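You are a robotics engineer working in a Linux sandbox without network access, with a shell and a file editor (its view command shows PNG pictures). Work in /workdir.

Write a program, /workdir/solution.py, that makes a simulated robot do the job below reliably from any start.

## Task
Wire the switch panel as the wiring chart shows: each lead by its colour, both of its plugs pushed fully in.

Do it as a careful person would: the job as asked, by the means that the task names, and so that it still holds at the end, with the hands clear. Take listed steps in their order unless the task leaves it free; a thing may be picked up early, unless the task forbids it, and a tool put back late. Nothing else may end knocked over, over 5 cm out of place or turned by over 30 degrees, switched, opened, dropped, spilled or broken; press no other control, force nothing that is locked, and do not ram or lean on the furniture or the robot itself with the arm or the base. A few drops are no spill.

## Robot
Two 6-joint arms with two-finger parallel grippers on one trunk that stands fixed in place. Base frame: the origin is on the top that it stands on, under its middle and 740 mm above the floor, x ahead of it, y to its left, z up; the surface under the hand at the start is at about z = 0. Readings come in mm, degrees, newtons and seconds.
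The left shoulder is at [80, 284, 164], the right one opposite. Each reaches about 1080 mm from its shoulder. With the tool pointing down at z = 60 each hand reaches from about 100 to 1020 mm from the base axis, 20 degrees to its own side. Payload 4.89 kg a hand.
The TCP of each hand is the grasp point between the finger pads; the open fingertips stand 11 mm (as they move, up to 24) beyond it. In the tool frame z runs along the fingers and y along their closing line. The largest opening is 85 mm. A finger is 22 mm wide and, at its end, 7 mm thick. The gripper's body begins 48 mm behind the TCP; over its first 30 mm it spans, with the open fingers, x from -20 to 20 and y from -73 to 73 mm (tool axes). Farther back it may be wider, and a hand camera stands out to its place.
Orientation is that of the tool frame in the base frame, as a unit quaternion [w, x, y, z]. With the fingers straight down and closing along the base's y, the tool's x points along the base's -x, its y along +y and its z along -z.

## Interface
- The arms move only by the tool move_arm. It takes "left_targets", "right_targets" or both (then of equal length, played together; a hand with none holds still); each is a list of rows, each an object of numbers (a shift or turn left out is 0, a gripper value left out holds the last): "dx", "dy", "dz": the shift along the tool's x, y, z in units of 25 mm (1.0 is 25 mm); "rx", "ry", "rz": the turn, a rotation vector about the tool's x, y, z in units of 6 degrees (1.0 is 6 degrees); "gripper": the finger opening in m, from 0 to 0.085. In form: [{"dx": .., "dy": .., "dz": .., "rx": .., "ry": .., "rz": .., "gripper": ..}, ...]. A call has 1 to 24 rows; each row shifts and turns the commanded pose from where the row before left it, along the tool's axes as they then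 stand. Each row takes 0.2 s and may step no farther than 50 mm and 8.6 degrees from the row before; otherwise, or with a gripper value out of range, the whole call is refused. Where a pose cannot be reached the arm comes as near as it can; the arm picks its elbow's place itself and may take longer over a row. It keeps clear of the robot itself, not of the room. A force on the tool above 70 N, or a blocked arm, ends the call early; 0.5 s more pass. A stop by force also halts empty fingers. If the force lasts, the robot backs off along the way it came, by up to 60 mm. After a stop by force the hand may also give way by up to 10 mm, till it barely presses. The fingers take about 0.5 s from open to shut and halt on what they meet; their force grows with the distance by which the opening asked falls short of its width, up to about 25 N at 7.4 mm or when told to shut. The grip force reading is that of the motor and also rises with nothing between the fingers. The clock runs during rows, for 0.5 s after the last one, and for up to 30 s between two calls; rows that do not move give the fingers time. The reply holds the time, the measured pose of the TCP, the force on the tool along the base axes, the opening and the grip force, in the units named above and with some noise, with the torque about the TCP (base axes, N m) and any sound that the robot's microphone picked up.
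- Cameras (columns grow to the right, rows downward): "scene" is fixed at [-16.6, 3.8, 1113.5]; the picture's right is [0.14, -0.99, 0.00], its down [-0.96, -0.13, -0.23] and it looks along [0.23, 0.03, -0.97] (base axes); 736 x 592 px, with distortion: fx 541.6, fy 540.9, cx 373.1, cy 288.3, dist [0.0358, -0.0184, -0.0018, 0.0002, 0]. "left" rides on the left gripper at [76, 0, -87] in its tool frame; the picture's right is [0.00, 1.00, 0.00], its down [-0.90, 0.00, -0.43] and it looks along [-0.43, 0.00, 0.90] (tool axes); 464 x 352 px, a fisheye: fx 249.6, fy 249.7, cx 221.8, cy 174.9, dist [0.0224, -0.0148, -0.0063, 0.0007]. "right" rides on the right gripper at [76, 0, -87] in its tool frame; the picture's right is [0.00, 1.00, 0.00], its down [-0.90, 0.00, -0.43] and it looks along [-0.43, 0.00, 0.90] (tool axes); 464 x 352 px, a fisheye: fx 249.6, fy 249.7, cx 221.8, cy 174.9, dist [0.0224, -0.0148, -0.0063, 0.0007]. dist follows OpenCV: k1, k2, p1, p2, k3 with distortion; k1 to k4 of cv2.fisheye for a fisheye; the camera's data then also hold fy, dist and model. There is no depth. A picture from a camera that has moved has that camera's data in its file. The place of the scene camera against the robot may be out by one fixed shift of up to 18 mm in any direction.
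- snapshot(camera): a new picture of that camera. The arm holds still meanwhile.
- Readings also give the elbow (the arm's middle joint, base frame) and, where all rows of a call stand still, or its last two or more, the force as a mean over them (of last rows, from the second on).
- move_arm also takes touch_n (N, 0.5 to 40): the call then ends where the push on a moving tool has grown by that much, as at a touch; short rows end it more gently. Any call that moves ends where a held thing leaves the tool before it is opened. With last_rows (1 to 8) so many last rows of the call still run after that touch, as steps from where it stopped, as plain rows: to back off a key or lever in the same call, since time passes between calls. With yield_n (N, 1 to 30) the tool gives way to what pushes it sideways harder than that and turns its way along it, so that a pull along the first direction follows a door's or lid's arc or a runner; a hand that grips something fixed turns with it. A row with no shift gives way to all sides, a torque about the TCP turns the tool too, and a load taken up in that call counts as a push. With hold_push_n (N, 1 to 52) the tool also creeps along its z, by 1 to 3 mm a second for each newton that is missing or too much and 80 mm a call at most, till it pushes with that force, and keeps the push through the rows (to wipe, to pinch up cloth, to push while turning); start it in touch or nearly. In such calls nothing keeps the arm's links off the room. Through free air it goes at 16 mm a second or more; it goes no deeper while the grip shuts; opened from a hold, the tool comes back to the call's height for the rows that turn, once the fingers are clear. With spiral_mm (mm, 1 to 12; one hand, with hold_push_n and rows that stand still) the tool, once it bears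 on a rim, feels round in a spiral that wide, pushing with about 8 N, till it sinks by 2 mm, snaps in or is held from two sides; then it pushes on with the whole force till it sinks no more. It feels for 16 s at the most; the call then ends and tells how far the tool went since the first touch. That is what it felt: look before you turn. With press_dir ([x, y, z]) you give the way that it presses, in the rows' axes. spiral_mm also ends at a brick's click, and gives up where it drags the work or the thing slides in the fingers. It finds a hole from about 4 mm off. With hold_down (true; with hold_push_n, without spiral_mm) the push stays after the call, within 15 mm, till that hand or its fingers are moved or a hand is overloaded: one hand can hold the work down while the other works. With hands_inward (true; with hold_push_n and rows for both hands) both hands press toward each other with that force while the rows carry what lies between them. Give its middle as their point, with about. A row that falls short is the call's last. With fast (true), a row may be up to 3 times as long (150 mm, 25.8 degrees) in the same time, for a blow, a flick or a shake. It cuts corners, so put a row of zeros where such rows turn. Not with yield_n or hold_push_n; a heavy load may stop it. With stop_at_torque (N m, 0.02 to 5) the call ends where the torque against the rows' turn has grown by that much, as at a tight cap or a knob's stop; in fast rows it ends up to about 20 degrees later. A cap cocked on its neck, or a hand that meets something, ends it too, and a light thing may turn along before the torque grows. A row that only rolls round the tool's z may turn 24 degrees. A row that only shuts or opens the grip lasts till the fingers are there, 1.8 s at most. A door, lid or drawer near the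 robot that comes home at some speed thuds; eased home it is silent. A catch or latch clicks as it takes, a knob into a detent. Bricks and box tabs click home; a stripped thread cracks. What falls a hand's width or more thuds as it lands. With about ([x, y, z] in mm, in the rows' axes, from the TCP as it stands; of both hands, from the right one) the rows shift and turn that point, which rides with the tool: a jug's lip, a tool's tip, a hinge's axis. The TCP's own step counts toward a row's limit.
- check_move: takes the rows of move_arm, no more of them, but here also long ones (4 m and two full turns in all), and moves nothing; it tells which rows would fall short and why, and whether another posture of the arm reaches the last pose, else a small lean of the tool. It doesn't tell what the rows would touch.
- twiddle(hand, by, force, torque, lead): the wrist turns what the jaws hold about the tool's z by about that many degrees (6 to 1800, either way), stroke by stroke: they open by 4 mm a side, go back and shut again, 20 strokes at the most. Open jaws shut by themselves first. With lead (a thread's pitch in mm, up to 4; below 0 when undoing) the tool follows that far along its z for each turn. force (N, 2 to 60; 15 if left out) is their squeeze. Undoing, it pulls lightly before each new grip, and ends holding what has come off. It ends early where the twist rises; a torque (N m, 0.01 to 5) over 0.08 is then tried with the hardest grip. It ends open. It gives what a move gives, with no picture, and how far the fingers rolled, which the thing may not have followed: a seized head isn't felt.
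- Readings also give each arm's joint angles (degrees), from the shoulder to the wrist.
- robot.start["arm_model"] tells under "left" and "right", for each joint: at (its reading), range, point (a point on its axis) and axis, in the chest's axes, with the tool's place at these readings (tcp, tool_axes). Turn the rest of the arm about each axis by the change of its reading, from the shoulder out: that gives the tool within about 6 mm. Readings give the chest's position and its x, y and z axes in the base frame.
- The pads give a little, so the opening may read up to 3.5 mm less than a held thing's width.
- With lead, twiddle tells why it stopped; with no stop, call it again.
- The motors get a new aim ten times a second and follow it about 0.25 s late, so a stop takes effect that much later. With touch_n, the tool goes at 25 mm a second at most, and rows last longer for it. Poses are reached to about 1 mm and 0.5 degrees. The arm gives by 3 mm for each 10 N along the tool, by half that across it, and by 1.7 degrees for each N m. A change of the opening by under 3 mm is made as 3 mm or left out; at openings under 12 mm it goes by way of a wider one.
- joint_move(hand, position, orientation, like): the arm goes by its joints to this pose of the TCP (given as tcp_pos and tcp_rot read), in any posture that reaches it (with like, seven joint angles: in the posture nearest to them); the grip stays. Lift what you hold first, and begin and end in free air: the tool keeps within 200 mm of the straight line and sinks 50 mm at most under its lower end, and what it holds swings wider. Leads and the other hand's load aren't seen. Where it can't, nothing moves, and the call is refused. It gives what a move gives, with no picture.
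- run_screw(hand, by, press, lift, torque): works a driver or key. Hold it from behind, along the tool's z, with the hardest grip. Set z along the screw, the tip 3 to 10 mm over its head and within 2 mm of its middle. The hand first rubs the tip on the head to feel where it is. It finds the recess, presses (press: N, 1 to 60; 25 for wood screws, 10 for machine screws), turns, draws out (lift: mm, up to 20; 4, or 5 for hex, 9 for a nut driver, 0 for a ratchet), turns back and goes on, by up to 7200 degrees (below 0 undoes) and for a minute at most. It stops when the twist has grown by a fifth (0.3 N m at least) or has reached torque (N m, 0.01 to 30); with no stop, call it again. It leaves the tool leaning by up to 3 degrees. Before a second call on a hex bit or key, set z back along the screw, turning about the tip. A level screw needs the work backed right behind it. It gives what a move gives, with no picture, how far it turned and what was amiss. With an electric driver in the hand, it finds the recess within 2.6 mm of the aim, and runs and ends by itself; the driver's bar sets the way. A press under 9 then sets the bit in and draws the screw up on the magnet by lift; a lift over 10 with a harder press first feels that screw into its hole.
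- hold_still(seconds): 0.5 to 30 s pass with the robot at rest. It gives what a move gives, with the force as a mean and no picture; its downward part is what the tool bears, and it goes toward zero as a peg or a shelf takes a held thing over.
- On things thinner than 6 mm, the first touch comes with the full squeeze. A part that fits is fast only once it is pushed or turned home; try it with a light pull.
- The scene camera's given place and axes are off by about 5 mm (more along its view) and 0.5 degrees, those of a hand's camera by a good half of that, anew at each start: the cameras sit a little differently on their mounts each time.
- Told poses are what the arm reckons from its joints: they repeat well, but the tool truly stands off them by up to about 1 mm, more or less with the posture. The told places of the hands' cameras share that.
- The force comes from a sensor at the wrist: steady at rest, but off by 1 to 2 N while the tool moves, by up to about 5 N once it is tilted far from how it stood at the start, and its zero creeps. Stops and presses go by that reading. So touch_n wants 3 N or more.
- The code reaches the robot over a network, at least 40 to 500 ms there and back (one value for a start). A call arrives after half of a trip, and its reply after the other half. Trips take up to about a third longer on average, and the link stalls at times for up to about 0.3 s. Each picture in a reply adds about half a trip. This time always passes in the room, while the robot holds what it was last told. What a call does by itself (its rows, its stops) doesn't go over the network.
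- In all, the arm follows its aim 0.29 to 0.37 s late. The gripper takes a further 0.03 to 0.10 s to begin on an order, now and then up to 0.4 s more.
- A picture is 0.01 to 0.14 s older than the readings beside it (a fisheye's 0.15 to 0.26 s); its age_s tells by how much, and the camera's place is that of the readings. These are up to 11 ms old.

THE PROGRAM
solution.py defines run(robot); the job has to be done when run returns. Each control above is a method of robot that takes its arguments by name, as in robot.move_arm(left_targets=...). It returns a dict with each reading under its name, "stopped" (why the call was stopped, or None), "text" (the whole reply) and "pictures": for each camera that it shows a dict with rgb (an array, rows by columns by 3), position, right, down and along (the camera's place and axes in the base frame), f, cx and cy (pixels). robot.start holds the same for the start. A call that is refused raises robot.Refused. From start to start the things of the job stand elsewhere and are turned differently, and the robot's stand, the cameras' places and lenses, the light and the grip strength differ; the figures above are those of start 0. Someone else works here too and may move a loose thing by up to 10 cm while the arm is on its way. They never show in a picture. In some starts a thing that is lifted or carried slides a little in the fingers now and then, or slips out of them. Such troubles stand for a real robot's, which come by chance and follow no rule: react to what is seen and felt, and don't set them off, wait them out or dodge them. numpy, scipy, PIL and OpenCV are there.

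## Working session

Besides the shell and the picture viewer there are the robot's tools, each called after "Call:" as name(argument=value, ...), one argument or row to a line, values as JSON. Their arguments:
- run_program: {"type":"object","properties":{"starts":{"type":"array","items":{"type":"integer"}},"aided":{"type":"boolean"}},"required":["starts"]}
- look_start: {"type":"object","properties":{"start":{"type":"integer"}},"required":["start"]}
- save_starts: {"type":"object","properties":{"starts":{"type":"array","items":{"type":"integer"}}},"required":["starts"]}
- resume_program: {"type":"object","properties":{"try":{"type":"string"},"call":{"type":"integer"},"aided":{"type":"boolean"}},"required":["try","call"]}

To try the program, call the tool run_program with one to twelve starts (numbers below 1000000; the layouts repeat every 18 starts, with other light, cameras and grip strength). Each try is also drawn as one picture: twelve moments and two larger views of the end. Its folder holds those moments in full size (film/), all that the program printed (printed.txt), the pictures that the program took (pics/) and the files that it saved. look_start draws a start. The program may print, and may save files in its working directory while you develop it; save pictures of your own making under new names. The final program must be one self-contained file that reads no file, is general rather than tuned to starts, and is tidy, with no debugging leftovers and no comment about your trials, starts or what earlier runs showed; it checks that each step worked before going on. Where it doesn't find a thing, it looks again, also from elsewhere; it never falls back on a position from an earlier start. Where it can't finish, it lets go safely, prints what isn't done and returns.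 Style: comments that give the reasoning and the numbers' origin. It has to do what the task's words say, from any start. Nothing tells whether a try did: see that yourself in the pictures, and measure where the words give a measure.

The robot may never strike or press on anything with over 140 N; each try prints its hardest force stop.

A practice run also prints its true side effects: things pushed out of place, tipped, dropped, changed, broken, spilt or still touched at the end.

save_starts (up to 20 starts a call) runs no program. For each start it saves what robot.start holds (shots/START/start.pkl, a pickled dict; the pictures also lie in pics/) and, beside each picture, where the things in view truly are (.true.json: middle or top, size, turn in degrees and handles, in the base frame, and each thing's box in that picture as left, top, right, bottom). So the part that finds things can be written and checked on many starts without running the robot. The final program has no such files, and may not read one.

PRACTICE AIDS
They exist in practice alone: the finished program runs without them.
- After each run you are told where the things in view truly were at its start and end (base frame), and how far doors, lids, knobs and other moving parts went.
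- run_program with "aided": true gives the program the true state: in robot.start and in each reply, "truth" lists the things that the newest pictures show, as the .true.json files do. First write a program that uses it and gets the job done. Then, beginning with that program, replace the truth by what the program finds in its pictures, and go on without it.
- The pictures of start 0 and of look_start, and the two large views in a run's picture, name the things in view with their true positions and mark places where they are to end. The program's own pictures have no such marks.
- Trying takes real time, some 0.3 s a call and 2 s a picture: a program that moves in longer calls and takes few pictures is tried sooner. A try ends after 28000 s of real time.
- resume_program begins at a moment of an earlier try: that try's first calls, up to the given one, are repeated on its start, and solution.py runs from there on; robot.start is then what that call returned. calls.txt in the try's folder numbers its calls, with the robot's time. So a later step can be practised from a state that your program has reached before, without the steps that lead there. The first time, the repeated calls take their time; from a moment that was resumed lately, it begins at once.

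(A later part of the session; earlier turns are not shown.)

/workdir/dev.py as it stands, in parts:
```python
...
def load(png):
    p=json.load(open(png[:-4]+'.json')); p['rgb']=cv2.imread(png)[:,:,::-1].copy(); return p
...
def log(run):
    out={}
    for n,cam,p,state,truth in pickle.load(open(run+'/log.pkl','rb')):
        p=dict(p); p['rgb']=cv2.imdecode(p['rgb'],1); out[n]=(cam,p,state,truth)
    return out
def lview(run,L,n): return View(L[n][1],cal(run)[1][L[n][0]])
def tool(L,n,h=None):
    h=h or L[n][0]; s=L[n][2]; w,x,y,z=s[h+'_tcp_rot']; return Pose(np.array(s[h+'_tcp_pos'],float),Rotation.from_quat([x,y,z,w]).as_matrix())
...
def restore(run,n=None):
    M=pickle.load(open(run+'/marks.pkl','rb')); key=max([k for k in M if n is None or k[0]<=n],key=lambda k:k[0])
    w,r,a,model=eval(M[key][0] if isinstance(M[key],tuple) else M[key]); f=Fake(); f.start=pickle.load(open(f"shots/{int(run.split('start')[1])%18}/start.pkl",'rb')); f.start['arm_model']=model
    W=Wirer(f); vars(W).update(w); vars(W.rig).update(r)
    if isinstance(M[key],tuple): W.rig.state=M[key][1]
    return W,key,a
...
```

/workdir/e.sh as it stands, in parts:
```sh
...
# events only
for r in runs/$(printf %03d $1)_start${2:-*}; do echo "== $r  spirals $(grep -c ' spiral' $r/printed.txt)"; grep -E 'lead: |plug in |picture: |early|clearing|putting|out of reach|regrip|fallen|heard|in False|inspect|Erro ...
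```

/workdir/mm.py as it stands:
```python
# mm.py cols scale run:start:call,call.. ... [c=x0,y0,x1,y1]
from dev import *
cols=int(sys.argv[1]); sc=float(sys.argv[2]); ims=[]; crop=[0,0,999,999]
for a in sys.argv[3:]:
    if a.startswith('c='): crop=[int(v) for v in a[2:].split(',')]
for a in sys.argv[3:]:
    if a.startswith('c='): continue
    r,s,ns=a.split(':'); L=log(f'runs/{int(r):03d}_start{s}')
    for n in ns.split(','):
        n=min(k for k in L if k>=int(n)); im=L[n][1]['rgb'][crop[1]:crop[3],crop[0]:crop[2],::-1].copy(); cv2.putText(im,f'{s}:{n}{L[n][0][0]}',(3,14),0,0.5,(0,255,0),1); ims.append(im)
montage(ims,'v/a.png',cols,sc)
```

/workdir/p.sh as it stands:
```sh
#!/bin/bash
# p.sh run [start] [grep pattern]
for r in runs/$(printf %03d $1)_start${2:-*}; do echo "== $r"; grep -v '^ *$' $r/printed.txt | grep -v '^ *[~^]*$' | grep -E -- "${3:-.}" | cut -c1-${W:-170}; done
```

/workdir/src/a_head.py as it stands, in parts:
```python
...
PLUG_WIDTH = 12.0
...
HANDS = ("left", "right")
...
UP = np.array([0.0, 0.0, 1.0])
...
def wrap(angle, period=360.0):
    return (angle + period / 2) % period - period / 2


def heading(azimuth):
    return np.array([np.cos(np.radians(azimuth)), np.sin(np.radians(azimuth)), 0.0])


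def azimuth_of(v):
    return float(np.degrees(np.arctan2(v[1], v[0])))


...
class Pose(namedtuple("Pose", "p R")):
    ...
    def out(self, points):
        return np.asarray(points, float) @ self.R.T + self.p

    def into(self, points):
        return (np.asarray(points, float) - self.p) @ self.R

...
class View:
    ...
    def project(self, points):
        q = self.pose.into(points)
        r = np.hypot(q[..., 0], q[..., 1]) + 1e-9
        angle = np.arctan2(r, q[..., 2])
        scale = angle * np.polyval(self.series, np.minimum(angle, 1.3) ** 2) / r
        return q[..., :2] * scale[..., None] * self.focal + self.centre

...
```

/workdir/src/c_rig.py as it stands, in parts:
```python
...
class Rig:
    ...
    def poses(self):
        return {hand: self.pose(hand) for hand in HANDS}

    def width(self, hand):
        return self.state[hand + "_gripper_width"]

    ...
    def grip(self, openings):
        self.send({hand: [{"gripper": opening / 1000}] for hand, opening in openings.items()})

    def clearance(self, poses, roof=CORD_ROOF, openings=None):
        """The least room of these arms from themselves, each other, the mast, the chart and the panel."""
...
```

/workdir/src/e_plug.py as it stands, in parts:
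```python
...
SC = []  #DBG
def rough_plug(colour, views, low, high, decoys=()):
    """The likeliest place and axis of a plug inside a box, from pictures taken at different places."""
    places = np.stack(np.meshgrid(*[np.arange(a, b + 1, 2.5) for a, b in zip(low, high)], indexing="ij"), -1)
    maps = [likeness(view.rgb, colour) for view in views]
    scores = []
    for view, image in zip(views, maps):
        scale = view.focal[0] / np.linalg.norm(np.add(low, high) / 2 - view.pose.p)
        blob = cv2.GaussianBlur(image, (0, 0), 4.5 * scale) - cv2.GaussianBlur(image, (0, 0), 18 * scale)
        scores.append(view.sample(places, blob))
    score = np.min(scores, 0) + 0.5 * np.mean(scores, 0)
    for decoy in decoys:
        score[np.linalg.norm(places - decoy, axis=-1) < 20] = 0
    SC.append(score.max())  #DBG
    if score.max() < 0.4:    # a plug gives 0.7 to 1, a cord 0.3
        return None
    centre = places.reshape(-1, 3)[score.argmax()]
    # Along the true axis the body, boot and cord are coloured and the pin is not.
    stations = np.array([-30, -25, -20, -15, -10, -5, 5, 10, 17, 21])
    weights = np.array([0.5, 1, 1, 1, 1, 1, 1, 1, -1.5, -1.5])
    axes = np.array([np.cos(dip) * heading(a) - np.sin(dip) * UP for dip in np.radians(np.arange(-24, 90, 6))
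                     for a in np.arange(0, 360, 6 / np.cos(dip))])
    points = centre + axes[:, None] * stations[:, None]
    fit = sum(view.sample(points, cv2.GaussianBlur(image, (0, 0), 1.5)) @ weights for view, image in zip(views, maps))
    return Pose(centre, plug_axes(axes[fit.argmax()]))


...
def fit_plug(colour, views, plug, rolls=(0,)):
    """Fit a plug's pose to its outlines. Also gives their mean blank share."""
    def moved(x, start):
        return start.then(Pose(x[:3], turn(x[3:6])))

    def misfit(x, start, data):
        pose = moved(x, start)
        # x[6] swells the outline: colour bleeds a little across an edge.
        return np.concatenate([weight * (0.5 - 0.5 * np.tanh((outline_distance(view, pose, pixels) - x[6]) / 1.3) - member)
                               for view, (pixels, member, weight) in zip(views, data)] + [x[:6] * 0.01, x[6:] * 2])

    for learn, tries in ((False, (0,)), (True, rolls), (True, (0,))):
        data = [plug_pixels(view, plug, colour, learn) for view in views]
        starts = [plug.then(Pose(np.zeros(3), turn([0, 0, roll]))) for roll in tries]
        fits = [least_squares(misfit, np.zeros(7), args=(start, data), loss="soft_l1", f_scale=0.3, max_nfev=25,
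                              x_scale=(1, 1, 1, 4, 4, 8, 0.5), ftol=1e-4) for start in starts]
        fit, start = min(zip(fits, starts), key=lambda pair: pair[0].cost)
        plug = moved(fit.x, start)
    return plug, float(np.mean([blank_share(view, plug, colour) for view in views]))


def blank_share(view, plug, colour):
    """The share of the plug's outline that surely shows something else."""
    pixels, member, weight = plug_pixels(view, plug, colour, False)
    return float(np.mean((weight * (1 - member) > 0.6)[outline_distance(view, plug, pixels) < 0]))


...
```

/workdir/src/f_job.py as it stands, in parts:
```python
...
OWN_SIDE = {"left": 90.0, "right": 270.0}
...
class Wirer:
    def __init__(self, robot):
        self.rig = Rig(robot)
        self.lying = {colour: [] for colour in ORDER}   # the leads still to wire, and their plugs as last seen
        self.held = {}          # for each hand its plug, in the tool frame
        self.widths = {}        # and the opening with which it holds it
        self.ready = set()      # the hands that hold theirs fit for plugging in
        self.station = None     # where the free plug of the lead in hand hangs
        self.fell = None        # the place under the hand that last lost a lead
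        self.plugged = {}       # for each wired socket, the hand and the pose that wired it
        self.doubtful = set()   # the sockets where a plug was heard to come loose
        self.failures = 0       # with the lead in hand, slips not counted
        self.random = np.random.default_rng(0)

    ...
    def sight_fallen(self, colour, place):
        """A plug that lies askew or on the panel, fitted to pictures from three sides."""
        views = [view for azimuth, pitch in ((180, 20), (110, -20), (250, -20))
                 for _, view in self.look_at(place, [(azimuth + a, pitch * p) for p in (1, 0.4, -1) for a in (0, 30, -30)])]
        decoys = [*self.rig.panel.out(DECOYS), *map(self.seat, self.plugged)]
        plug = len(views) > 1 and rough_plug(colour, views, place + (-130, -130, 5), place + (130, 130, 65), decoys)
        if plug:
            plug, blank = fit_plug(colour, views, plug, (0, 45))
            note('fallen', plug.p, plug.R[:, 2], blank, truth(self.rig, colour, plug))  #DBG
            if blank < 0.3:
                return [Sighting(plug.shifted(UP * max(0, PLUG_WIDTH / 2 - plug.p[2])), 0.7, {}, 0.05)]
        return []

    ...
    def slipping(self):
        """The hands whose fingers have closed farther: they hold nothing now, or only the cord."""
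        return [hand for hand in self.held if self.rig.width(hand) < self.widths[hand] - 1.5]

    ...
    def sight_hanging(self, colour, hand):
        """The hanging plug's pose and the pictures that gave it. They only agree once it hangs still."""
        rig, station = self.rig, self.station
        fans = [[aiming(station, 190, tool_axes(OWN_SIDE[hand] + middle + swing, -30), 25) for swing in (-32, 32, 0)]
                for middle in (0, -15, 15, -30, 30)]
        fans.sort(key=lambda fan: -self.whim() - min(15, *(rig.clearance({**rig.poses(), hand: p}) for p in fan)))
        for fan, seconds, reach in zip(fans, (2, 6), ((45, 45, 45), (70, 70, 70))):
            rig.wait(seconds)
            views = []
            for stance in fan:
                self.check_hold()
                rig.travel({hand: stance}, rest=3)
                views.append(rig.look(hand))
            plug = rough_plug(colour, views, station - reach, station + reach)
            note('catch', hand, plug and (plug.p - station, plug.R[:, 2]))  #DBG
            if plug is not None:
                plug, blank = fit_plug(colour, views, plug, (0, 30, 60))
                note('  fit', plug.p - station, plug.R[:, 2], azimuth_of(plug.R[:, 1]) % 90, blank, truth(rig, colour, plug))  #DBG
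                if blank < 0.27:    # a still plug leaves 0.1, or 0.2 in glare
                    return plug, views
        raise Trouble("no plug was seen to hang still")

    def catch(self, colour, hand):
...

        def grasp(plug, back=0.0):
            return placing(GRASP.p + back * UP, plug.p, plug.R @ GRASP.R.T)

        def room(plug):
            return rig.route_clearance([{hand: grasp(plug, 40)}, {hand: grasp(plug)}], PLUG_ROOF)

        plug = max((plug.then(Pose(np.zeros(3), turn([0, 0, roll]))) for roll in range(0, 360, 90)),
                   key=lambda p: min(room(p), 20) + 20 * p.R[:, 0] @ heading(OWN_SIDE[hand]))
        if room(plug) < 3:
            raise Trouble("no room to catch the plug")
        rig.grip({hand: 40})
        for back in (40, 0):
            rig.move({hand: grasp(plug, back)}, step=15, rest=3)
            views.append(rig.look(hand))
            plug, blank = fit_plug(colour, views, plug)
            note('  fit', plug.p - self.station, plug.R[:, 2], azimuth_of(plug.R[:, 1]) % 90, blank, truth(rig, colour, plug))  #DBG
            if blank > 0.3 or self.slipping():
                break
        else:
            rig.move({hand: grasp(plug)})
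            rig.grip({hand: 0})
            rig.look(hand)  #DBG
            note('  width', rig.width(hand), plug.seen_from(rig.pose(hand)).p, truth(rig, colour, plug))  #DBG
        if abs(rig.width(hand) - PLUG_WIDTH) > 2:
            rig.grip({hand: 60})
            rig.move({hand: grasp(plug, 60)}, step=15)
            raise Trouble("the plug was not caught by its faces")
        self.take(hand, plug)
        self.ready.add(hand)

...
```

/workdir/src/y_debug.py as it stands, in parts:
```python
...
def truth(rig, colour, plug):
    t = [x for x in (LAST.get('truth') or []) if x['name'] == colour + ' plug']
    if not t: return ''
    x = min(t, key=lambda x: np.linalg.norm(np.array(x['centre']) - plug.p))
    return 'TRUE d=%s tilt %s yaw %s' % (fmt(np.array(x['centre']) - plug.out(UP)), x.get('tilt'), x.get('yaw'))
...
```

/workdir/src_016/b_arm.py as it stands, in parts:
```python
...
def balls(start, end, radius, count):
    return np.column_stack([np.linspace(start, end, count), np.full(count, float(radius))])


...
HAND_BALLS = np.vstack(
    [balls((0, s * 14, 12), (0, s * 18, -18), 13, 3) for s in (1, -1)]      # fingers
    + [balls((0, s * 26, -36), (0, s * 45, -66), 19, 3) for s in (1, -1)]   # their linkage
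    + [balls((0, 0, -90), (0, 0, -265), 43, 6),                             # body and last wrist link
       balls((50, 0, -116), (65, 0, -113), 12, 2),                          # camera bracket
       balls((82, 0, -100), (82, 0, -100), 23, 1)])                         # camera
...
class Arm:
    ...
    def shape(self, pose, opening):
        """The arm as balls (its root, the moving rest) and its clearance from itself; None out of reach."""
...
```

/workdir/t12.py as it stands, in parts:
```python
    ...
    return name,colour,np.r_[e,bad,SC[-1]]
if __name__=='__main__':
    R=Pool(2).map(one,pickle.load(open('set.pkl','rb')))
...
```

```bash
cd /workdir; cat > f.sh <<'E'
f () { W=${W:-135} ./p.sh $1 $2 | awk -v a=$3 -v b=$4 '/^#/{n=substr($1,2)+0} n>=a&&n<=b' | grep -v "${X:-STOP\|press}" | sed -E 's/the force on the tool.*/TOUCH/; s/ +/ /g'; }
E
. ./f.sh; f 23 11 345 600
```

```text
#345 station (35.69 [400.0 325.1 140.0])
#357 catch right ([-2.5 -2.5 15.0] [-0.04 0.09 -0.99])
#357 fit [-1.8 -3.6 15.1] [-0.05 0.09 -0.99] 7.17 0.11 TRUE d=[0.9 -2.5 0.9] tilt 4 yaw -8.0
#360 fit [-1.6 -3.5 15.5] [-0.06 0.12 -0.99] 7.65 0.10 TRUE d=[0.6 -2.7 0.5] tilt 4 yaw -8.0
#362 fit [-1.5 -3.3 15.3] [-0.05 0.15 -0.99] 5.51 0.09 TRUE d=[-0.5 2.1 -0.3] tilt 3 yaw -11.0
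#365 width 12.00 [4.6 -0.2 20.2] TRUE d=[-0.49 0.06 0.71] tilt 4 yaw 7.0
#365 hand_over (69.20 69.13 48.74)
#379 catch left ([-2.5 0.0 5.0] [-0.04 0.09 -0.99])
#379 fit [-2.9 -0.2 3.4] [-0.06 -0.04 -1.00] 14.17 0.10 TRUE d=[-0.0 1.2 -1.4] tilt 4 yaw 7.0
#382 fit [-2.9 -0.3 3.5] [-0.05 -0.05 -1.00] 13.77 0.09 TRUE d=[-0.0 1.2 -1.5] tilt 4 yaw 7.0
#384 fit [-3.0 -0.3 3.7] [-0.04 -0.03 -1.00] 19.42 0.14 TRUE d=[3.0 -14.7 -6.7] tilt 4 yaw 7.0
#387 width 0.00 [4.5 0.2 19.8] TRUE d=[12.0 -19.7 -5.7] tilt 5 yaw 3.0
brown lead: the plug was not caught by its faces
#390 station (38.53 [400.0 325.1 140.0])
#399 catch left ([0.0 -10.0 0.0] [0.06 0.09 -0.99])
#399 fit [-1.6 -11.7 -1.8] [-0.06 -0.08 -1.00] 89.17 0.10 TRUE d=[0.6 3.7 -0.2] tilt 4 yaw 7.0
#402 fit [-1.4 -11.6 -1.5] [-0.05 -0.09 -1.00] 2.20 0.08 TRUE d=[0.4 3.6 -0.5] tilt 4 yaw 7.0
#404 fit [-1.6 -11.9 -1.6] [-0.02 -0.06 -1.00] 11.13 0.14 TRUE d=[-0.3 -8.2 -3.4] tilt 4 yaw 12.0
#407 width 12.00 [4.1 -0.3 19.1] TRUE d=[3.7 -13.2 -3.4] tilt 4 yaw 12.0
#407 carry 26.38 (MAINS L SWITCH 1) (70.80 -154.20) 30 28.28
#413 plug_in left MAINS L 70.80 TRUE d=[-3.9 -13.0 -4.0] tilt 1 yaw -19.0
#414 start [0.0 0.2 18.2] [0.0 -0.5 1.1]
#415 spiral [2.4 -1.9 3.0] [-0.90 -0.90 0.90]
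#422 in False TRUE d=[-3.2 -17.2 1.0] tilt 13 yaw -20.0
#428 plug_in left MAINS L 70.80 TRUE d=[-4.4 -15.0 3.1] tilt 11 yaw -19.0
#430 start [-0.5 -0.6 7.2] [0.80 -0.10 0.00]
#437 in False TRUE d=[-6.2 -16.2 1.0] tilt 11 yaw -19.0
#443 plug_in left MAINS L 70.80 TRUE d=[-4.7 -14.3 2.3] tilt 11 yaw -19.0
#445 start [0.0 -0.3 6.5] [-0.10 0.30 -0.20]
#452 in False TRUE d=[-6.2 -16.2 1.0] tilt 11 yaw -19.0
brown lead: the plug did not go into MAINS L
#455 hand_over (26.54)
#460 station (63.03 [400.0 325.1 140.0])
#465 right hand out of reach, approached as far as the arm can: row 2 (row 2: the arm would meet the other arm; short by 15.0 mm 
brown lead: the right hand fell short
#467 station (41.57 [400.0 325.1 140.0])
#481 catch left ([-2.5 2.5 15.0] [-0.34 -0.48 -0.81])
#481 fit [-2.3 4.7 7.0] [0.00 0.08 -1.00] 85.41 0.35 TRUE d=[0.3 -12.9 -14.0] tilt 4 yaw 9.0
#488 catch left ([-2.5 -7.5 -2.5] [-0.04 0.09 -0.99])
#488 fit [-1.7 -8.5 -4.4] [-0.02 -0.04 -1.00] 7.82 0.09 TRUE d=[-0.3 0.4 -2.6] tilt 4 yaw 9.0
#491 fit [-2.0 -8.7 -4.4] [-0.02 -0.05 -1.00] 13.50 0.09 TRUE d=[-0.0 0.7 -2.6] tilt 4 yaw 9.0
#493 fit [-2.5 -9.5 -4.5] [0.01 0.00 -1.00] 16.88 0.15 TRUE d=[0.5 -8.6 -3.5] tilt 4 yaw 9.0
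#496 width 12.00 [4.8 0.2 19.4] TRUE d=[4.5 -15.6 -4.5] tilt 4 yaw 15.0
#496 carry 29.62 (MAINS L SWITCH 1) (70.80 -154.20) 30 27.79
#502 plug_in left MAINS L 70.80 TRUE d=[-5.3 -14.6 -4.3] tilt 5 yaw -21.0
#503 start [0.3 0.4 18.4] [0.50 -0.10 0.60]
#504 spiral [1.0 0.3 3.8] [-0.3 -1.1 1.6]
#511 in False TRUE d=[-5.2 -16.2 2.0] tilt 22 yaw -21.0
#517 plug_in left MAINS L 70.80 TRUE d=[-5.4 -16.5 2.9] tilt 20 yaw -19.0
#519 start [0.2 -0.4 6.6] [-0.20 0.30 0.90]
#526 in False TRUE d=[-6.2 -17.2 2.0] tilt 20 yaw -20.0
#532 plug_in left MAINS L 70.80 TRUE d=[-5.1 -16.7 4.5] tilt 20 yaw -19.0
#534 start [0.7 -0.1 7.3] [0.10 0.30 -0.10]
#541 in False TRUE d=[-6.2 -17.2 2.0] tilt 20 yaw -19.0
brown lead: the plug did not go into MAINS L
#544 hand_over (27.12)
#549 station (61.75 [400.0 325.1 140.0])
#559 pick brown ((35.56 left [384.6 347.3 6.0] (0 20 0) 66.00)) ((0.94 0.00) (0.95 0.00))
#565 width 12.00
#566 station (48.84 [400.0 325.1 140.0])
#578 catch right ([7.5 7.5 10.0] [-0.32 -0.86 0.41])
#578 fit [8.8 9.2 8.0] [-0.34 -0.55 0.76] 49.22 0.16 TRUE d=[1.6 2.2 -1.7] tilt 40 yaw -40.0
brown lead: no room to catch the plug
#579 station (43.35 [400.0 325.1 140.0])
#588 catch right ([7.5 7.5 10.0] [-0.32 -0.86 0.41])
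#588 fit [8.8 9.4 8.0] [-0.34 -0.54 0.77] 49.08 0.16 TRUE d=[1.6 2.1 -1.8] tilt 40 yaw -40.0
brown lead: no room to catch the plug
#590 station (79.81 [400.0 325.1 140.0])
```

```bash
cd /workdir; python3 mm.py 4 0.8 23:11:379,382,384,387,399,402,404,407,413,422,578,588
```

```text
(no output)
```

View /workdir/v/a.png

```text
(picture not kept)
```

```bash
cd /workdir; python3 - <<'E'
from dev import *
run='runs/023_start11'; L=log(run); W,k,a=restore(run,380); rig=W.rig
for n in (377,379,382,384,387,399,402,404,407,488,491,493,496):
    if n not in L: continue
    s=L[n][2]; P={h:tool(L,n,h) for h in HANDS}
    T=[t for t in L[n][3] if t['name']=='brown plug']
    print(n,s['right_tcp_pos'],s['right_ft_force'],s['left_ft_force'],'clr %.0f'%rig.clearance(P,66),[ (P['left'].into(t['centre']).round(1)) for t in T if t['centre'][2]<200], [P['right'].into(t['centre']).round(1) for t in T if t['centre'][2]>200], 'lean %.0f'%np.degrees(np.arccos(-P['left'].R[2,2])))
print(L[384][2]['left_joint angles'],L[384][2]['right_joint angles'])
E
ls runs/023_start11/film; grep -n "^38[2-7] \|^40[4-7] " runs/023_start11/calls.txt
```

```text
377 [400.5, 281.4, 377.1] [-0.5, 0.2, -1.2] [-0.6, 0.6, -2.1] clr 53 [array([-2.1, -2.8, 83.1])] [array([ 4.4,  0.5, 21.1])] lean 30
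379 [400.5, 281.4, 377.1] [-0.5, 0.4, -1.0] [-1.1, 0.4, -2.7] clr 73 [array([-3.3, -1.8, 83.8])] [array([ 4.4,  0.5, 21.1])] lean 30
382 [400.4, 281.4, 377.1] [-0.3, 0.1, -0.8] [-0.8, 0.7, -1.8] clr 72 [array([ 6.6,  0.4, 61.4])] [array([ 4.4,  0.4, 21.1])] lean 32
384 [400.4, 281.4, 377.1] [-0.6, 0.0, -1.0] [-1.2, 0.1, -1.7] clr 72 [array([-4.5, -0.7, 34.1])] [array([ 4.4,  0.4, 21.1])] lean 32
387 [400.5, 281.4, 377.1] [-0.6, 0.2, -0.9] [-0.7, 0.8, -2.3] clr 71 [array([-11.6,   5.2,  37. ])] [array([ 4.4,  0.5, 21.1])] lean 31
399 [400.3, 282.2, 377.1] [-0.3, 0.2, -1.0] [-0.8, 0.3, -2.9] clr 58 [array([-8.7,  2.6, 91.5])] [array([ 4.2,  0.3, 21.1])] lean 30
402 [400.2, 282.3, 377.1] [-0.3, 0.0, -0.9] [-0.2, 1.1, -2.2] clr 72 [array([ 7.5,  0.2, 59. ])] [array([ 4.3,  0.2, 21.1])] lean 34
404 [400.2, 282.2, 377.1] [-0.3, 0.2, -0.8] [-0.8, 0.2, -2.5] clr 72 [array([ 0.7, -0.3, 28.7])] [array([ 4.2,  0.2, 21.1])] lean 35
407 [400.2, 282.2, 377.1] [-0.5, 0.2, -1.0] [-0.9, 0.0, -2.0] clr 71 [array([-4.9,  0.9, 30.3])] [array([ 4.2,  0.2, 21.1])] lean 33
488 [400.6, 282.0, 376.3] [-0.6, 1.1, -0.6] [-0.6, 0.0, -1.9] clr 71 [array([-7.3,  0.7, 96.1])] [array([ 5.1,  0.6, 21.3])] lean 30
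491 [400.5, 282.0, 376.4] [-0.7, 0.9, -0.5] [-0.4, 0.2, -2.4] clr 72 [array([ 6.7, -0.6, 62.2])] [array([ 5.1,  0.6, 21.4])] lean 32
493 [400.5, 282.0, 376.3] [-0.5, 0.7, -0.8] [-0.8, 0.1, -2.3] clr 71 [array([-0.2, -1.9, 28.9])] [array([ 5.1,  0.6, 21.3])] lean 33
496 [400.6, 282.0, 376.2] [-0.4, 0.9, -0.5] [-0.5, 0.1, -2.6] clr 71 [array([-6.4, -0. , 32.4])] [array([ 5.1,  0.7, 21.2])] lean 30
[-31.7, -22.3, 0.0, 137.3, 101.1, 60.7, -110.5] [54.2, 47.5, 0.0, 17.2, 64.7, 89.9, -35.7]
00_0s.png
01_65s.png
02_105s.png
03_173s.png
04_271s.png
05_380s.png
06_585s.png
07_767s.png
08_948s.png
09_1170s.png
10_1370s.png
11_1683s.png
382:382 782.3 s snapshot
383:383 784.8 s move_arm
384:384 785.0 s snapshot
385:385 786.9 s move_arm
386:386 788.4 s move_arm
387:387 788.6 s snapshot
404:404 819.2 s snapshot
405:405 821.1 s move_arm
406:406 822.4 s move_arm
407:407 822.6 s snapshot
```

```bash
cd /workdir; cat > t24.py <<'E'
# how the hanging plug moves in the last 40 mm of a catch, against the cord's room
from dev import *
import re
for run in sys.argv[1:]:
  L=log(run); W,k,a=restore(run); rig=W.rig; ns=sorted(L); colour=None; out=[]
  for l in open(run+'/printed.txt'):
    m=re.match(r'#(\d+) pick (\w+)',l)
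    if m: colour=m[2]
    m=re.match(r'#(\d+)   width .*\[',l)
    if not m: continue
    n=int(m[1]); i=ns.index(n); h=L[n][0]; P=tool(L,ns[i-1],h)
    def tr(n):
        T=[t for t in L[n][3] if t['name']==colour+' plug' and t['centre'][2]<220]; return np.array(T[0]['centre']) if T else np.full(3,np.nan)
    p0=tr(ns[i-2]); limbs=rig.arms[h].shape(P,40)[1]; cord=balls(p0+60*UP,p0+290*UP,2,24)
    g=np.linalg.norm(limbs[:,None,:3]-cord[None,:,:3],axis=-1)-limbs[:,None,3]-2
    nb=len(HAND_BALLS)
    out.append('%d%s%s mv %.0f,%.0f body %.0f wrist %.0f lean %.0f az %.0f'%(n,colour[:2],h[0],np.linalg.norm(tr(ns[i-1])-p0),np.linalg.norm(tr(n)-p0),g[12:nb].min(),g[nb:].min(),np.degrees(np.arccos(-P.R[2,2])),wrap(azimuth_of(P.R[:,0])-OWN_SIDE[h])))
  print(run[5:],' | '.join(out))
E
python3 t24.py runs/023_start11 runs/023_start6
```

```text
023_start11 52rel mv 0,1 body 11 wrist 93 lean 33 az -14 | 73rer mv 0,1 body -6 wrist 52 lean 23 az -29 | 131orl mv 0,0 body 11 wrist 93 lean 33 az -17 | 152orr mv 0,0 body 11 wrist 93 lean 33 az -15 | 211blr mv 0,0 body 14 wrist 100 lean 35 az 12 | 232bll mv 0,0 body 6 wrist 79 lean 31 az 22 | 288pul mv 0,0 body 12 wrist 94 lean 33 az 16 | 309pur mv 0,0 body 7 wrist 85 lean 31 az 5 | 365brr mv 5,3 body 16 wrist 107 lean 37 az 6 | 387brl mv 17,25 body 9 wrist 79 lean 32 az 16 | 407brl mv 12,18 body 11 wrist 76 lean 35 az 4 | 496brl mv 10,18 body 10 wrist 84 lean 33 az 15 | 629yer mv 0,1 body 11 wrist 94 lean 33 az -16 | 650yel mv 0,0 body 3 wrist 51 lean 28 az -19 | 707brr mv 0,1 body 30 wrist 137 lean 45 az 24 | 728brl mv 0,0 body 12 wrist 33 lean 34 az -30 | 750brl mv 1,1 body -2 wrist 62 lean 25 az 49
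023_start6 52rel mv 0,0 body 12 wrist 94 lean 33 az -26 | 73rer mv 0,1 body 33 wrist 113 lean 47 az 10 | 131orl mv 18,19 body 5 wrist 80 lean 30 az 28 | 151orl mv 0,1 body 7 wrist 85 lean 31 az -34 | 172orr mv 0,1 body -1 wrist 65 lean 26 az -5 | 233blr mv 0,1 body 13 wrist 96 lean 34 az 20 | 254bll mv 0,1 body 11 wrist 93 lean 33 az 15 | 310pul mv 0,1 body 11 wrist 94 lean 34 az 16 | 331pur mv 0,1 body 8 wrist 78 lean 32 az 12 | 387brr mv 0,1 body 11 wrist 92 lean 33 az -17 | 408brl mv 0,1 body 10 wrist 81 lean 32 az -26 | 464yer mv 0,1 body 12 wrist 95 lean 33 az 17 | 485yel mv 0,1 body 4 wrist 78 lean 29 az 26
```

View /workdir/runs/023_start11/film/07_767s.png

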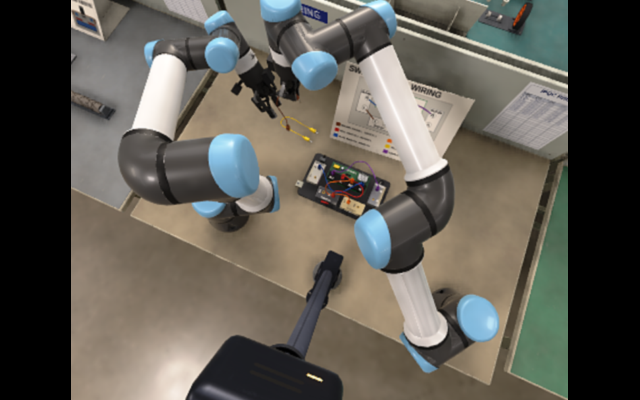

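```bash
cd /workdir; python3 mm.py 6 1.2 23:11:375,377,379,382,384,387 23:6:119,121,123,126,128,131 c=120,100,330,352; . ./f.sh; f 23 6 100 152
```

```text
#104 pick orange ((25.83 right [340.1 -291.5 6.0] (0 0 0) 66.00)) ((0.92 0.00) (0.86 0.00))
#110 width 12.10
#111 station (38.14 [440.0 -286.1 140.0])
#123 catch left ([7.5 -2.5 37.5] [-0.04 0.09 -0.99])
#123 fit [7.8 -4.0 41.5] [0.01 0.00 -1.00] 22.77 0.05 TRUE d=[0.2 1.1 -0.5] tilt 1 yaw 114.0
#126 fit [7.7 -4.1 41.4] [0.01 0.00 -1.00] 27.65 0.05 TRUE d=[0.3 1.2 -0.4] tilt 1 yaw 114.0
#128 fit [7.8 -4.1 41.5] [0.01 -0.00 -1.00] 26.37 0.14 TRUE d=[7.2 -5.8 -15.5] tilt 0 yaw 163.0
#131 width 5.90 [4.9 -0.2 19.8] TRUE d=[5.2 -6.8 -16.5] tilt 1 yaw 161.0
orange lead: the plug was not caught by its faces
#134 station (42.63 [440.0 -286.1 140.0])
#143 catch left ([5.0 -7.5 30.0] [-0.07 -0.08 -0.99])
#143 fit [5.2 -6.1 32.8] [-0.02 -0.01 -1.00] 54.79 0.03 TRUE d=[-0.2 1.2 -0.8] tilt 1 yaw 144.0
#146 fit [5.2 -6.1 32.8] [-0.02 -0.01 -1.00] 55.68 0.04 TRUE d=[-0.2 1.2 -0.8] tilt 1 yaw 144.0
#148 fit [5.2 -6.1 32.7] [-0.03 -0.02 -1.00] 56.09 0.04 TRUE d=[-0.1 1.2 -0.7] tilt 1 yaw 144.0
#151 width 12.10 [4.3 -0.1 20.0] TRUE d=[0.9 1.2 -0.7] tilt 0 yaw 146.0
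#151 hand_over (64.62)
```

View /workdir/v/a.png

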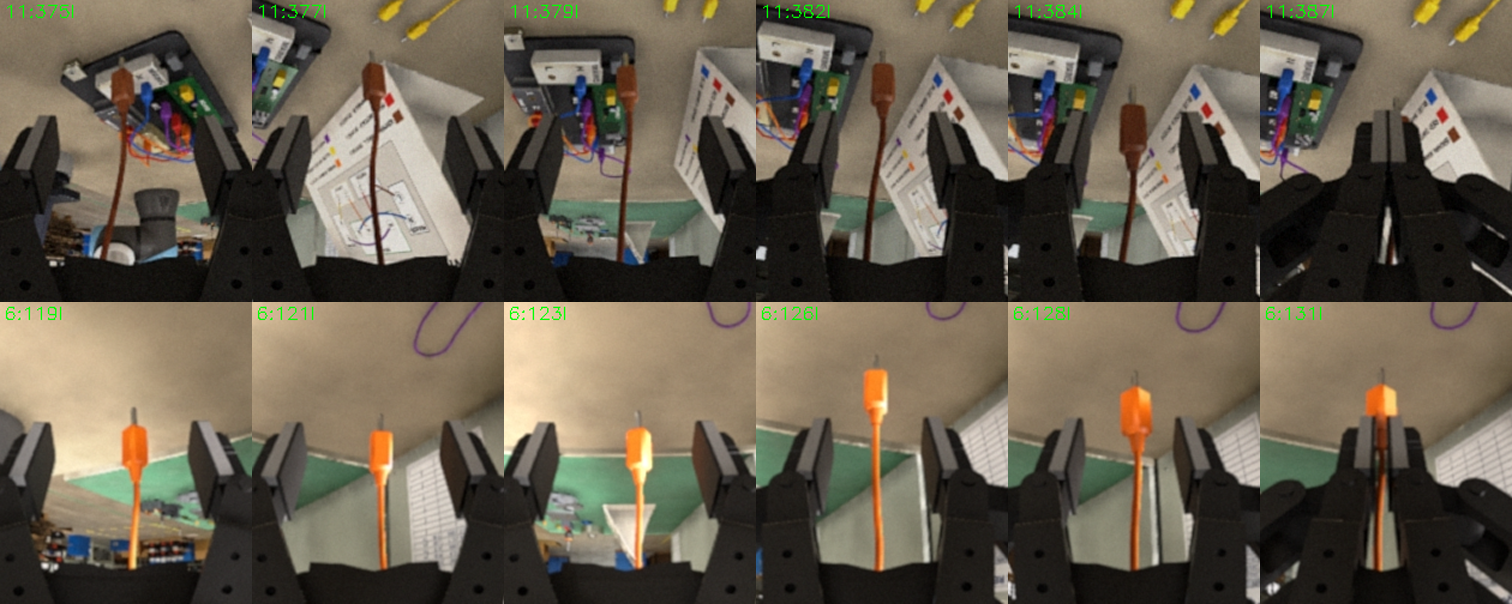

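```bash
cd /workdir; python3 - <<'E'
from dev import *
run='runs/023_start11'; L=log(run); ims=[]
for n in (375,377,395,397,638,640):
    v=lview(run,L,n); c='brown' if n<600 else 'yellow'
    p=np.array([t for t in L[n][3] if t['name']==c+' plug' and t['centre'][2]<220][0]['centre'])
    im=cv2.resize(v.rgb,None,fx=1.5,fy=1.5)
    for q in v.project(p+np.outer(np.arange(0,200,20),UP)): cv2.circle(im,tuple((q*1.5).astype(int)),2,(0,255,0),-1)
    ims.append(im[170:,200:460])
    l=[t for t in L[n][3] if t['name']==c+' lead'][0]; print(n,p,l['centre'],l['size'],l.get('yaw'))
cv2.imwrite('v/a.png',np.hstack(ims)[...,::-1])
for n in (379,382,384,387,402,404,407):
    l=[t for t in L[n][3] if t['name']=='brown lead'][0]; print(n,l['centre'],l['size'],l.get('yaw'))
E
```

```text
Traceback (most recent call last):
  File "<stdin>", line 9, in <module>
KeyError: 'size'
```

View /workdir/v/a.png

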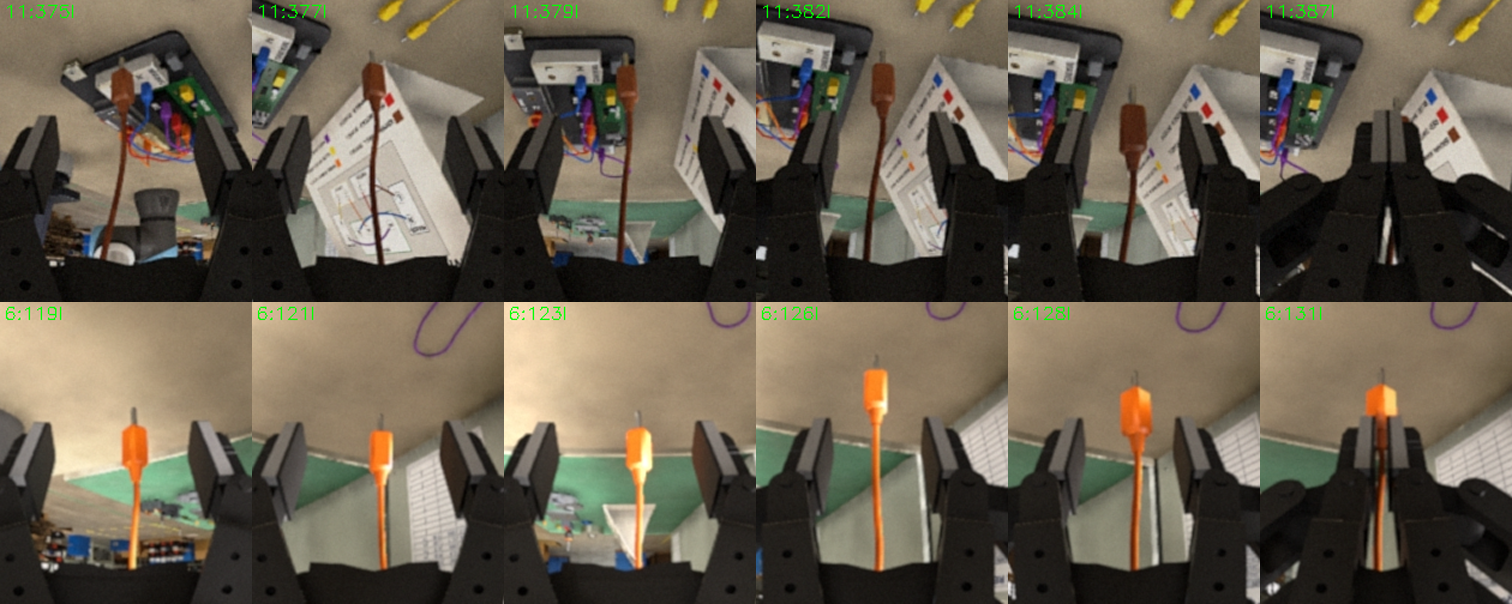

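```bash
cd /workdir; python3 - <<'E'
from dev import *
run='runs/023_start11'; L=log(run); ims=[]
for n in (375,377,395,397,638,640):
    v=lview(run,L,n); c='brown' if n<600 else 'yellow'
    p=np.array([t for t in L[n][3] if t['name']==c+' plug' and t['centre'][2]<220][0]['centre'])
    im=cv2.resize(v.rgb,None,fx=1.3,fy=1.3)
    for q in v.project(p+np.outer(np.arange(0,200,20),UP)): cv2.circle(im,tuple((q*1.3).astype(int)),2,(0,255,0),-1)
    ims.append(im[150:,180:400])
cv2.imwrite('v/a.png',np.hstack(ims)[...,::-1])
for n in (379,382,384,387,402,404,407):
    l=[t for t in L[n][3] if t['name']=='brown lead'][0]; print(n,{k:v for k,v in l.items() if k not in ('name','box')} if n in (382,384) else l['centre'])
E
```

```text
379 [396.0, 328.0, 285.0]
382 {'centre': [396.0, 328.0, 285.0], 'corners': [[400.0, 289.0, 373.0], [400.0, 289.0, 373.0], [394.0, 344.0, 278.0], [394.0, 344.0, 278.0]], 'top_z': 384.0}
384 {'centre': [398.0, 318.0, 281.0], 'corners': [[400.0, 289.0, 373.0], [400.0, 289.0, 373.0], [396.0, 332.0, 282.0], [396.0, 332.0, 286.0]], 'top_z': 384.0}
387 [402.0, 317.0, 281.0]
402 [397.0, 323.0, 281.0]
404 [396.0, 314.0, 279.0]
407 [396.0, 312.0, 278.0]
```

View /workdir/v/a.png

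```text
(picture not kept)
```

```bash
cd /workdir; python3 - <<'E'
s=open('src/e_plug.py').read()
s=s.replace('def rough_plug(colour, views, low, high, decoys=()):','def rough_plug(colour, views, low, high, least_dip, decoys=()):').replace('np.arange(-24, 90, 6)','np.arange(least_dip, 90, 6)')
s=s.replace('''    """Fit a plug's pose to its outlines. Also gives their mean blank share."""''','''    """Fit a plug's pose to its outlines. Also gives the blank share of each."""''')
s=s.replace("    return plug, float(np.mean([blank_share(view, plug, colour) for view in views]))","    return plug, np.array([blank_share(view, plug, colour) for view in views])")
open('src/e_plug.py','w').write(s)
E
cat > t25.py <<'E'
from dev import *
import re
from multiprocessing import Pool
def one(run):
  L=log(run); ns=sorted(L); out=[]
  for l in open(run+'/printed.txt'):
    m=re.match(r'#(\d+) pick (\w+)',l)
    if m: colour=m[2]
    m=re.match(r'#(\d+)   width .*\[',l)
    if not m: continue
    n=int(m[1]); i=ns.index(n); V=[lview(run,L,k) for k in ns[i-5:i]]
    def tr(n):
        T=[t for t in L[n][3] if t['name']==colour+' plug' and t['centre'][2]<220]; return np.array(T[0]['centre']) if T else np.full(3,np.nan)
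    p0=tr(ns[i-2])
    try:
        p=rough_plug(colour,V[:3],p0-30,p0+30,24); p,b=fit_plug(colour,V[:3],p,(0,30,60)); p,b4=fit_plug(colour,V[:4],p); p,b5=fit_plug(colour,V,p)
    except Exception as e: continue
    out.append((np.linalg.norm(tr(ns[i-1])-p.out(UP)),b.mean(),b4[-1]-np.median(b4),b5[-1]-np.median(b5),b5[-1],n,int(run.split('start')[1])))
  return out
if __name__=='__main__':
  R=np.array(sum(Pool(2).map(one,sorted(glob.glob('runs/023_*'))+['runs/016_start%d'%k for k in (0,2,5,14)]),[]))
  print(len(R)); print(R[np.argsort(-R[:,3])[:10]]); print(R[np.argsort(-R[:,0])[:9]]); print(np.percentile(R[:,2],[50,90,100]))
  run='runs/023_start11'; L=log(run); V=[lview(run,L,k) for k in (574,576,578)]; p=rough_plug('brown',V,(355,280,95),(445,370,185),24); print(p.R[:,2]); p,b=fit_plug('brown',V,p,(0,30,60)); print(p.p,p.R[:,2],b)
E
time python3 t25.py
```

```text
94
[[ 18.3    0.06   0.02   0.43   0.49 131.     6.  ]
 [ 16.49   0.1   -0.03   0.19   0.29 387.    11.  ]
 [  9.31   0.09   0.02   0.12   0.26 496.    11.  ]
 [  8.87   0.1   -0.03   0.12   0.27 407.    11.  ]
 [  1.69   0.06  -0.01   0.07   0.14 624.     5.  ]
 [  1.57   0.06  -0.02   0.07   0.14 442.     0.  ]
 [  1.69   0.04   0.     0.06   0.09 310.     6.  ]
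 [  1.16   0.06  -0.02   0.05   0.12 464.     6.  ]
 [  3.06   0.04   0.     0.05   0.07 650.    11.  ]
 [  1.05   0.1   -0.01   0.05   0.14  73.    15.  ]]
[[ 18.3    0.06   0.02   0.43   0.49 131.     6.  ]
 [ 16.49   0.1   -0.03   0.19   0.29 387.    11.  ]
 [  9.31   0.09   0.02   0.12   0.26 496.    11.  ]
 [  8.87   0.1   -0.03   0.12   0.27 407.    11.  ]
 [  3.54   0.12   0.03  -0.02   0.1  331.     5.  ]
 [  3.36   0.11  -0.02  -0.04   0.04  52.     5.  ]
 [  3.34   0.05   0.     0.01   0.06 755.     5.  ]
 [  3.23   0.09   0.     0.     0.1  416.     5.  ]
 [  3.22   0.15   0.02  -0.03   0.09 312.     5.  ]]
[-0.    0.01  0.06]
[ 0.16  0.26 -0.95]
[408.76 334.16 148.09] [ 0.34  0.55 -0.76] [0.14 0.15 0.18]
real	2m17.952s
user	4m28.781s
sys	0m0.818s
```

```bash
cd /workdir; python3 - <<'E'
s=open('src/f_job.py').read()
s=s.replace("place + (130, 130, 65), decoys)","place + (130, 130, 65), -24, decoys)")
s=s.replace('''            plug, blank = fit_plug(colour, views, plug, (0, 45))''','''            plug, blanks = fit_plug(colour, views, plug, (0, 45))''')
s=s.replace("            if blank < 0.3:\n","            if blanks.mean() < 0.3:\n")
s=s.replace("station - reach, station + reach)","station - reach, station + reach, 24)")
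s=s.replace("plug, blank = fit_plug","plug, blanks = fit_plug").replace(", blank, truth(",", blanks, truth(")
s=s.replace("if blank < 0.27: ","if blanks.mean() < 0.27: ")
s=s.replace('''            if blank > 0.3 or self.slipping():
                break
''','''            # The newest outline fits within 0.07 of the others, unless the plug has moved.
            if blanks[-1] > np.median(blanks) + 0.095 or self.slipping():
                break
''')
s=s.replace('''                   key=lambda p: min(room(p), 20) + 20 * p.R[:, 0] @ heading(OWN_SIDE[hand]))
''','''                   key=lambda p: 2 * min(room(p), 12) + 20 * p.R[:, 0] @ heading(OWN_SIDE[hand])
                   - 25 * max(0, p.R[:, 0] @ self.shunned))
''')
s=s.replace('''        if abs(rig.width(hand) - PLUG_WIDTH) > 2:
            rig.grip({hand: 60})
''','''        caught = abs(rig.width(hand) - PLUG_WIDTH) < 2
        # A cord keeps the bend that it lay in. If that points at the hand, the hand pushes the plug away.
        self.shunned = plug.R[:, 0] * (not caught)
        if not caught:
            rig.grip({hand: 60})
''')
s=s.replace('''        self.fell = None ''','''        self.shunned = 0 * UP   # the side from which the last catch failed
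        self.fell = None ''')
open('src/f_job.py','w').write(s)
E
grep -n "blank\b" src/f_job.py; sed -n 455,468p runs/023_start11/calls.txt;  sed -n 549,558p runs/023_start11/calls.txt; . ./f.sh; X=press f 23 11 588 604; python3 - <<'E'
from dev import *
M=pickle.load(open('runs/023_start11/marks.pkl','rb')); print([k for k in M if 450<k[0]<470])
W,k,a=restore('runs/023_start11',467); rig=W.rig; print(k,rig.poses(),rig.clearance(rig.poses()),rig.state['left_joint angles'],rig.state['right_joint angles'])
E
```

```text
455 949.0 s move_arm
456 953.5 s move_arm
457 956.0 s move_arm
458 957.3 s move_arm
459 959.5 s hold_still
460 961.8 s move_arm
461 963.5 s move_arm
462 967.7 s move_arm
463 970.9 s move_arm
464 974.3 s move_arm
465 975.6 s move_arm
466 977.3 s hold_still
467 978.6 s move_arm
468 980.1 s move_arm
549 1178.0 s move_arm
550 1180.5 s move_arm
551 1184.6 s move_arm
552 1187.7 s move_arm
553 1190.2 s move_arm
554 1192.5 s move_arm
555 1193.7 s move_arm
556 1196.2 s move_arm
557 1197.7 s move_arm
558 1203.2 s move_arm
#588 catch right ([7.5 7.5 10.0] [-0.32 -0.86 0.41])
#588 fit [8.8 9.4 8.0] [-0.34 -0.54 0.77] 49.08 0.16 TRUE d=[1.6 2.1 -1.8] tilt 40 yaw -40.0
brown lead: no room to catch the plug
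#590 station (79.81 [400.0 325.1 140.0])
#602 pick yellow ((25.65 left [442.1 282.4 6.0] (0 0 0) 66.00)) ((0.97 0.00) (0.96 0.00))
[(455, 'hand_over'), (460, 'hang'), (467, 'hang')]
(467, 'hang') {'left': Pose(p=array([400.4, 420.8, 353.6]), R=array([[-1.  , -0.  ,  0.  ],
       [-0.  ,  1.  , -0.01],
       [-0.  , -0.01, -1.  ]])), 'right': Pose(p=array([249.5, 323.9, 159.9]), R=array([[-0., -1., -0.],
       [-1.,  0., -0.],
       [ 0.,  0., -1.]]))} 27.83077723528885 [-23.5, -24.6, 0.0, 108.0, 83.3, 89.7, -23.4] [65.6, 40.2, 0.0, 62.6, 102.6, 89.9, -24.3]
```

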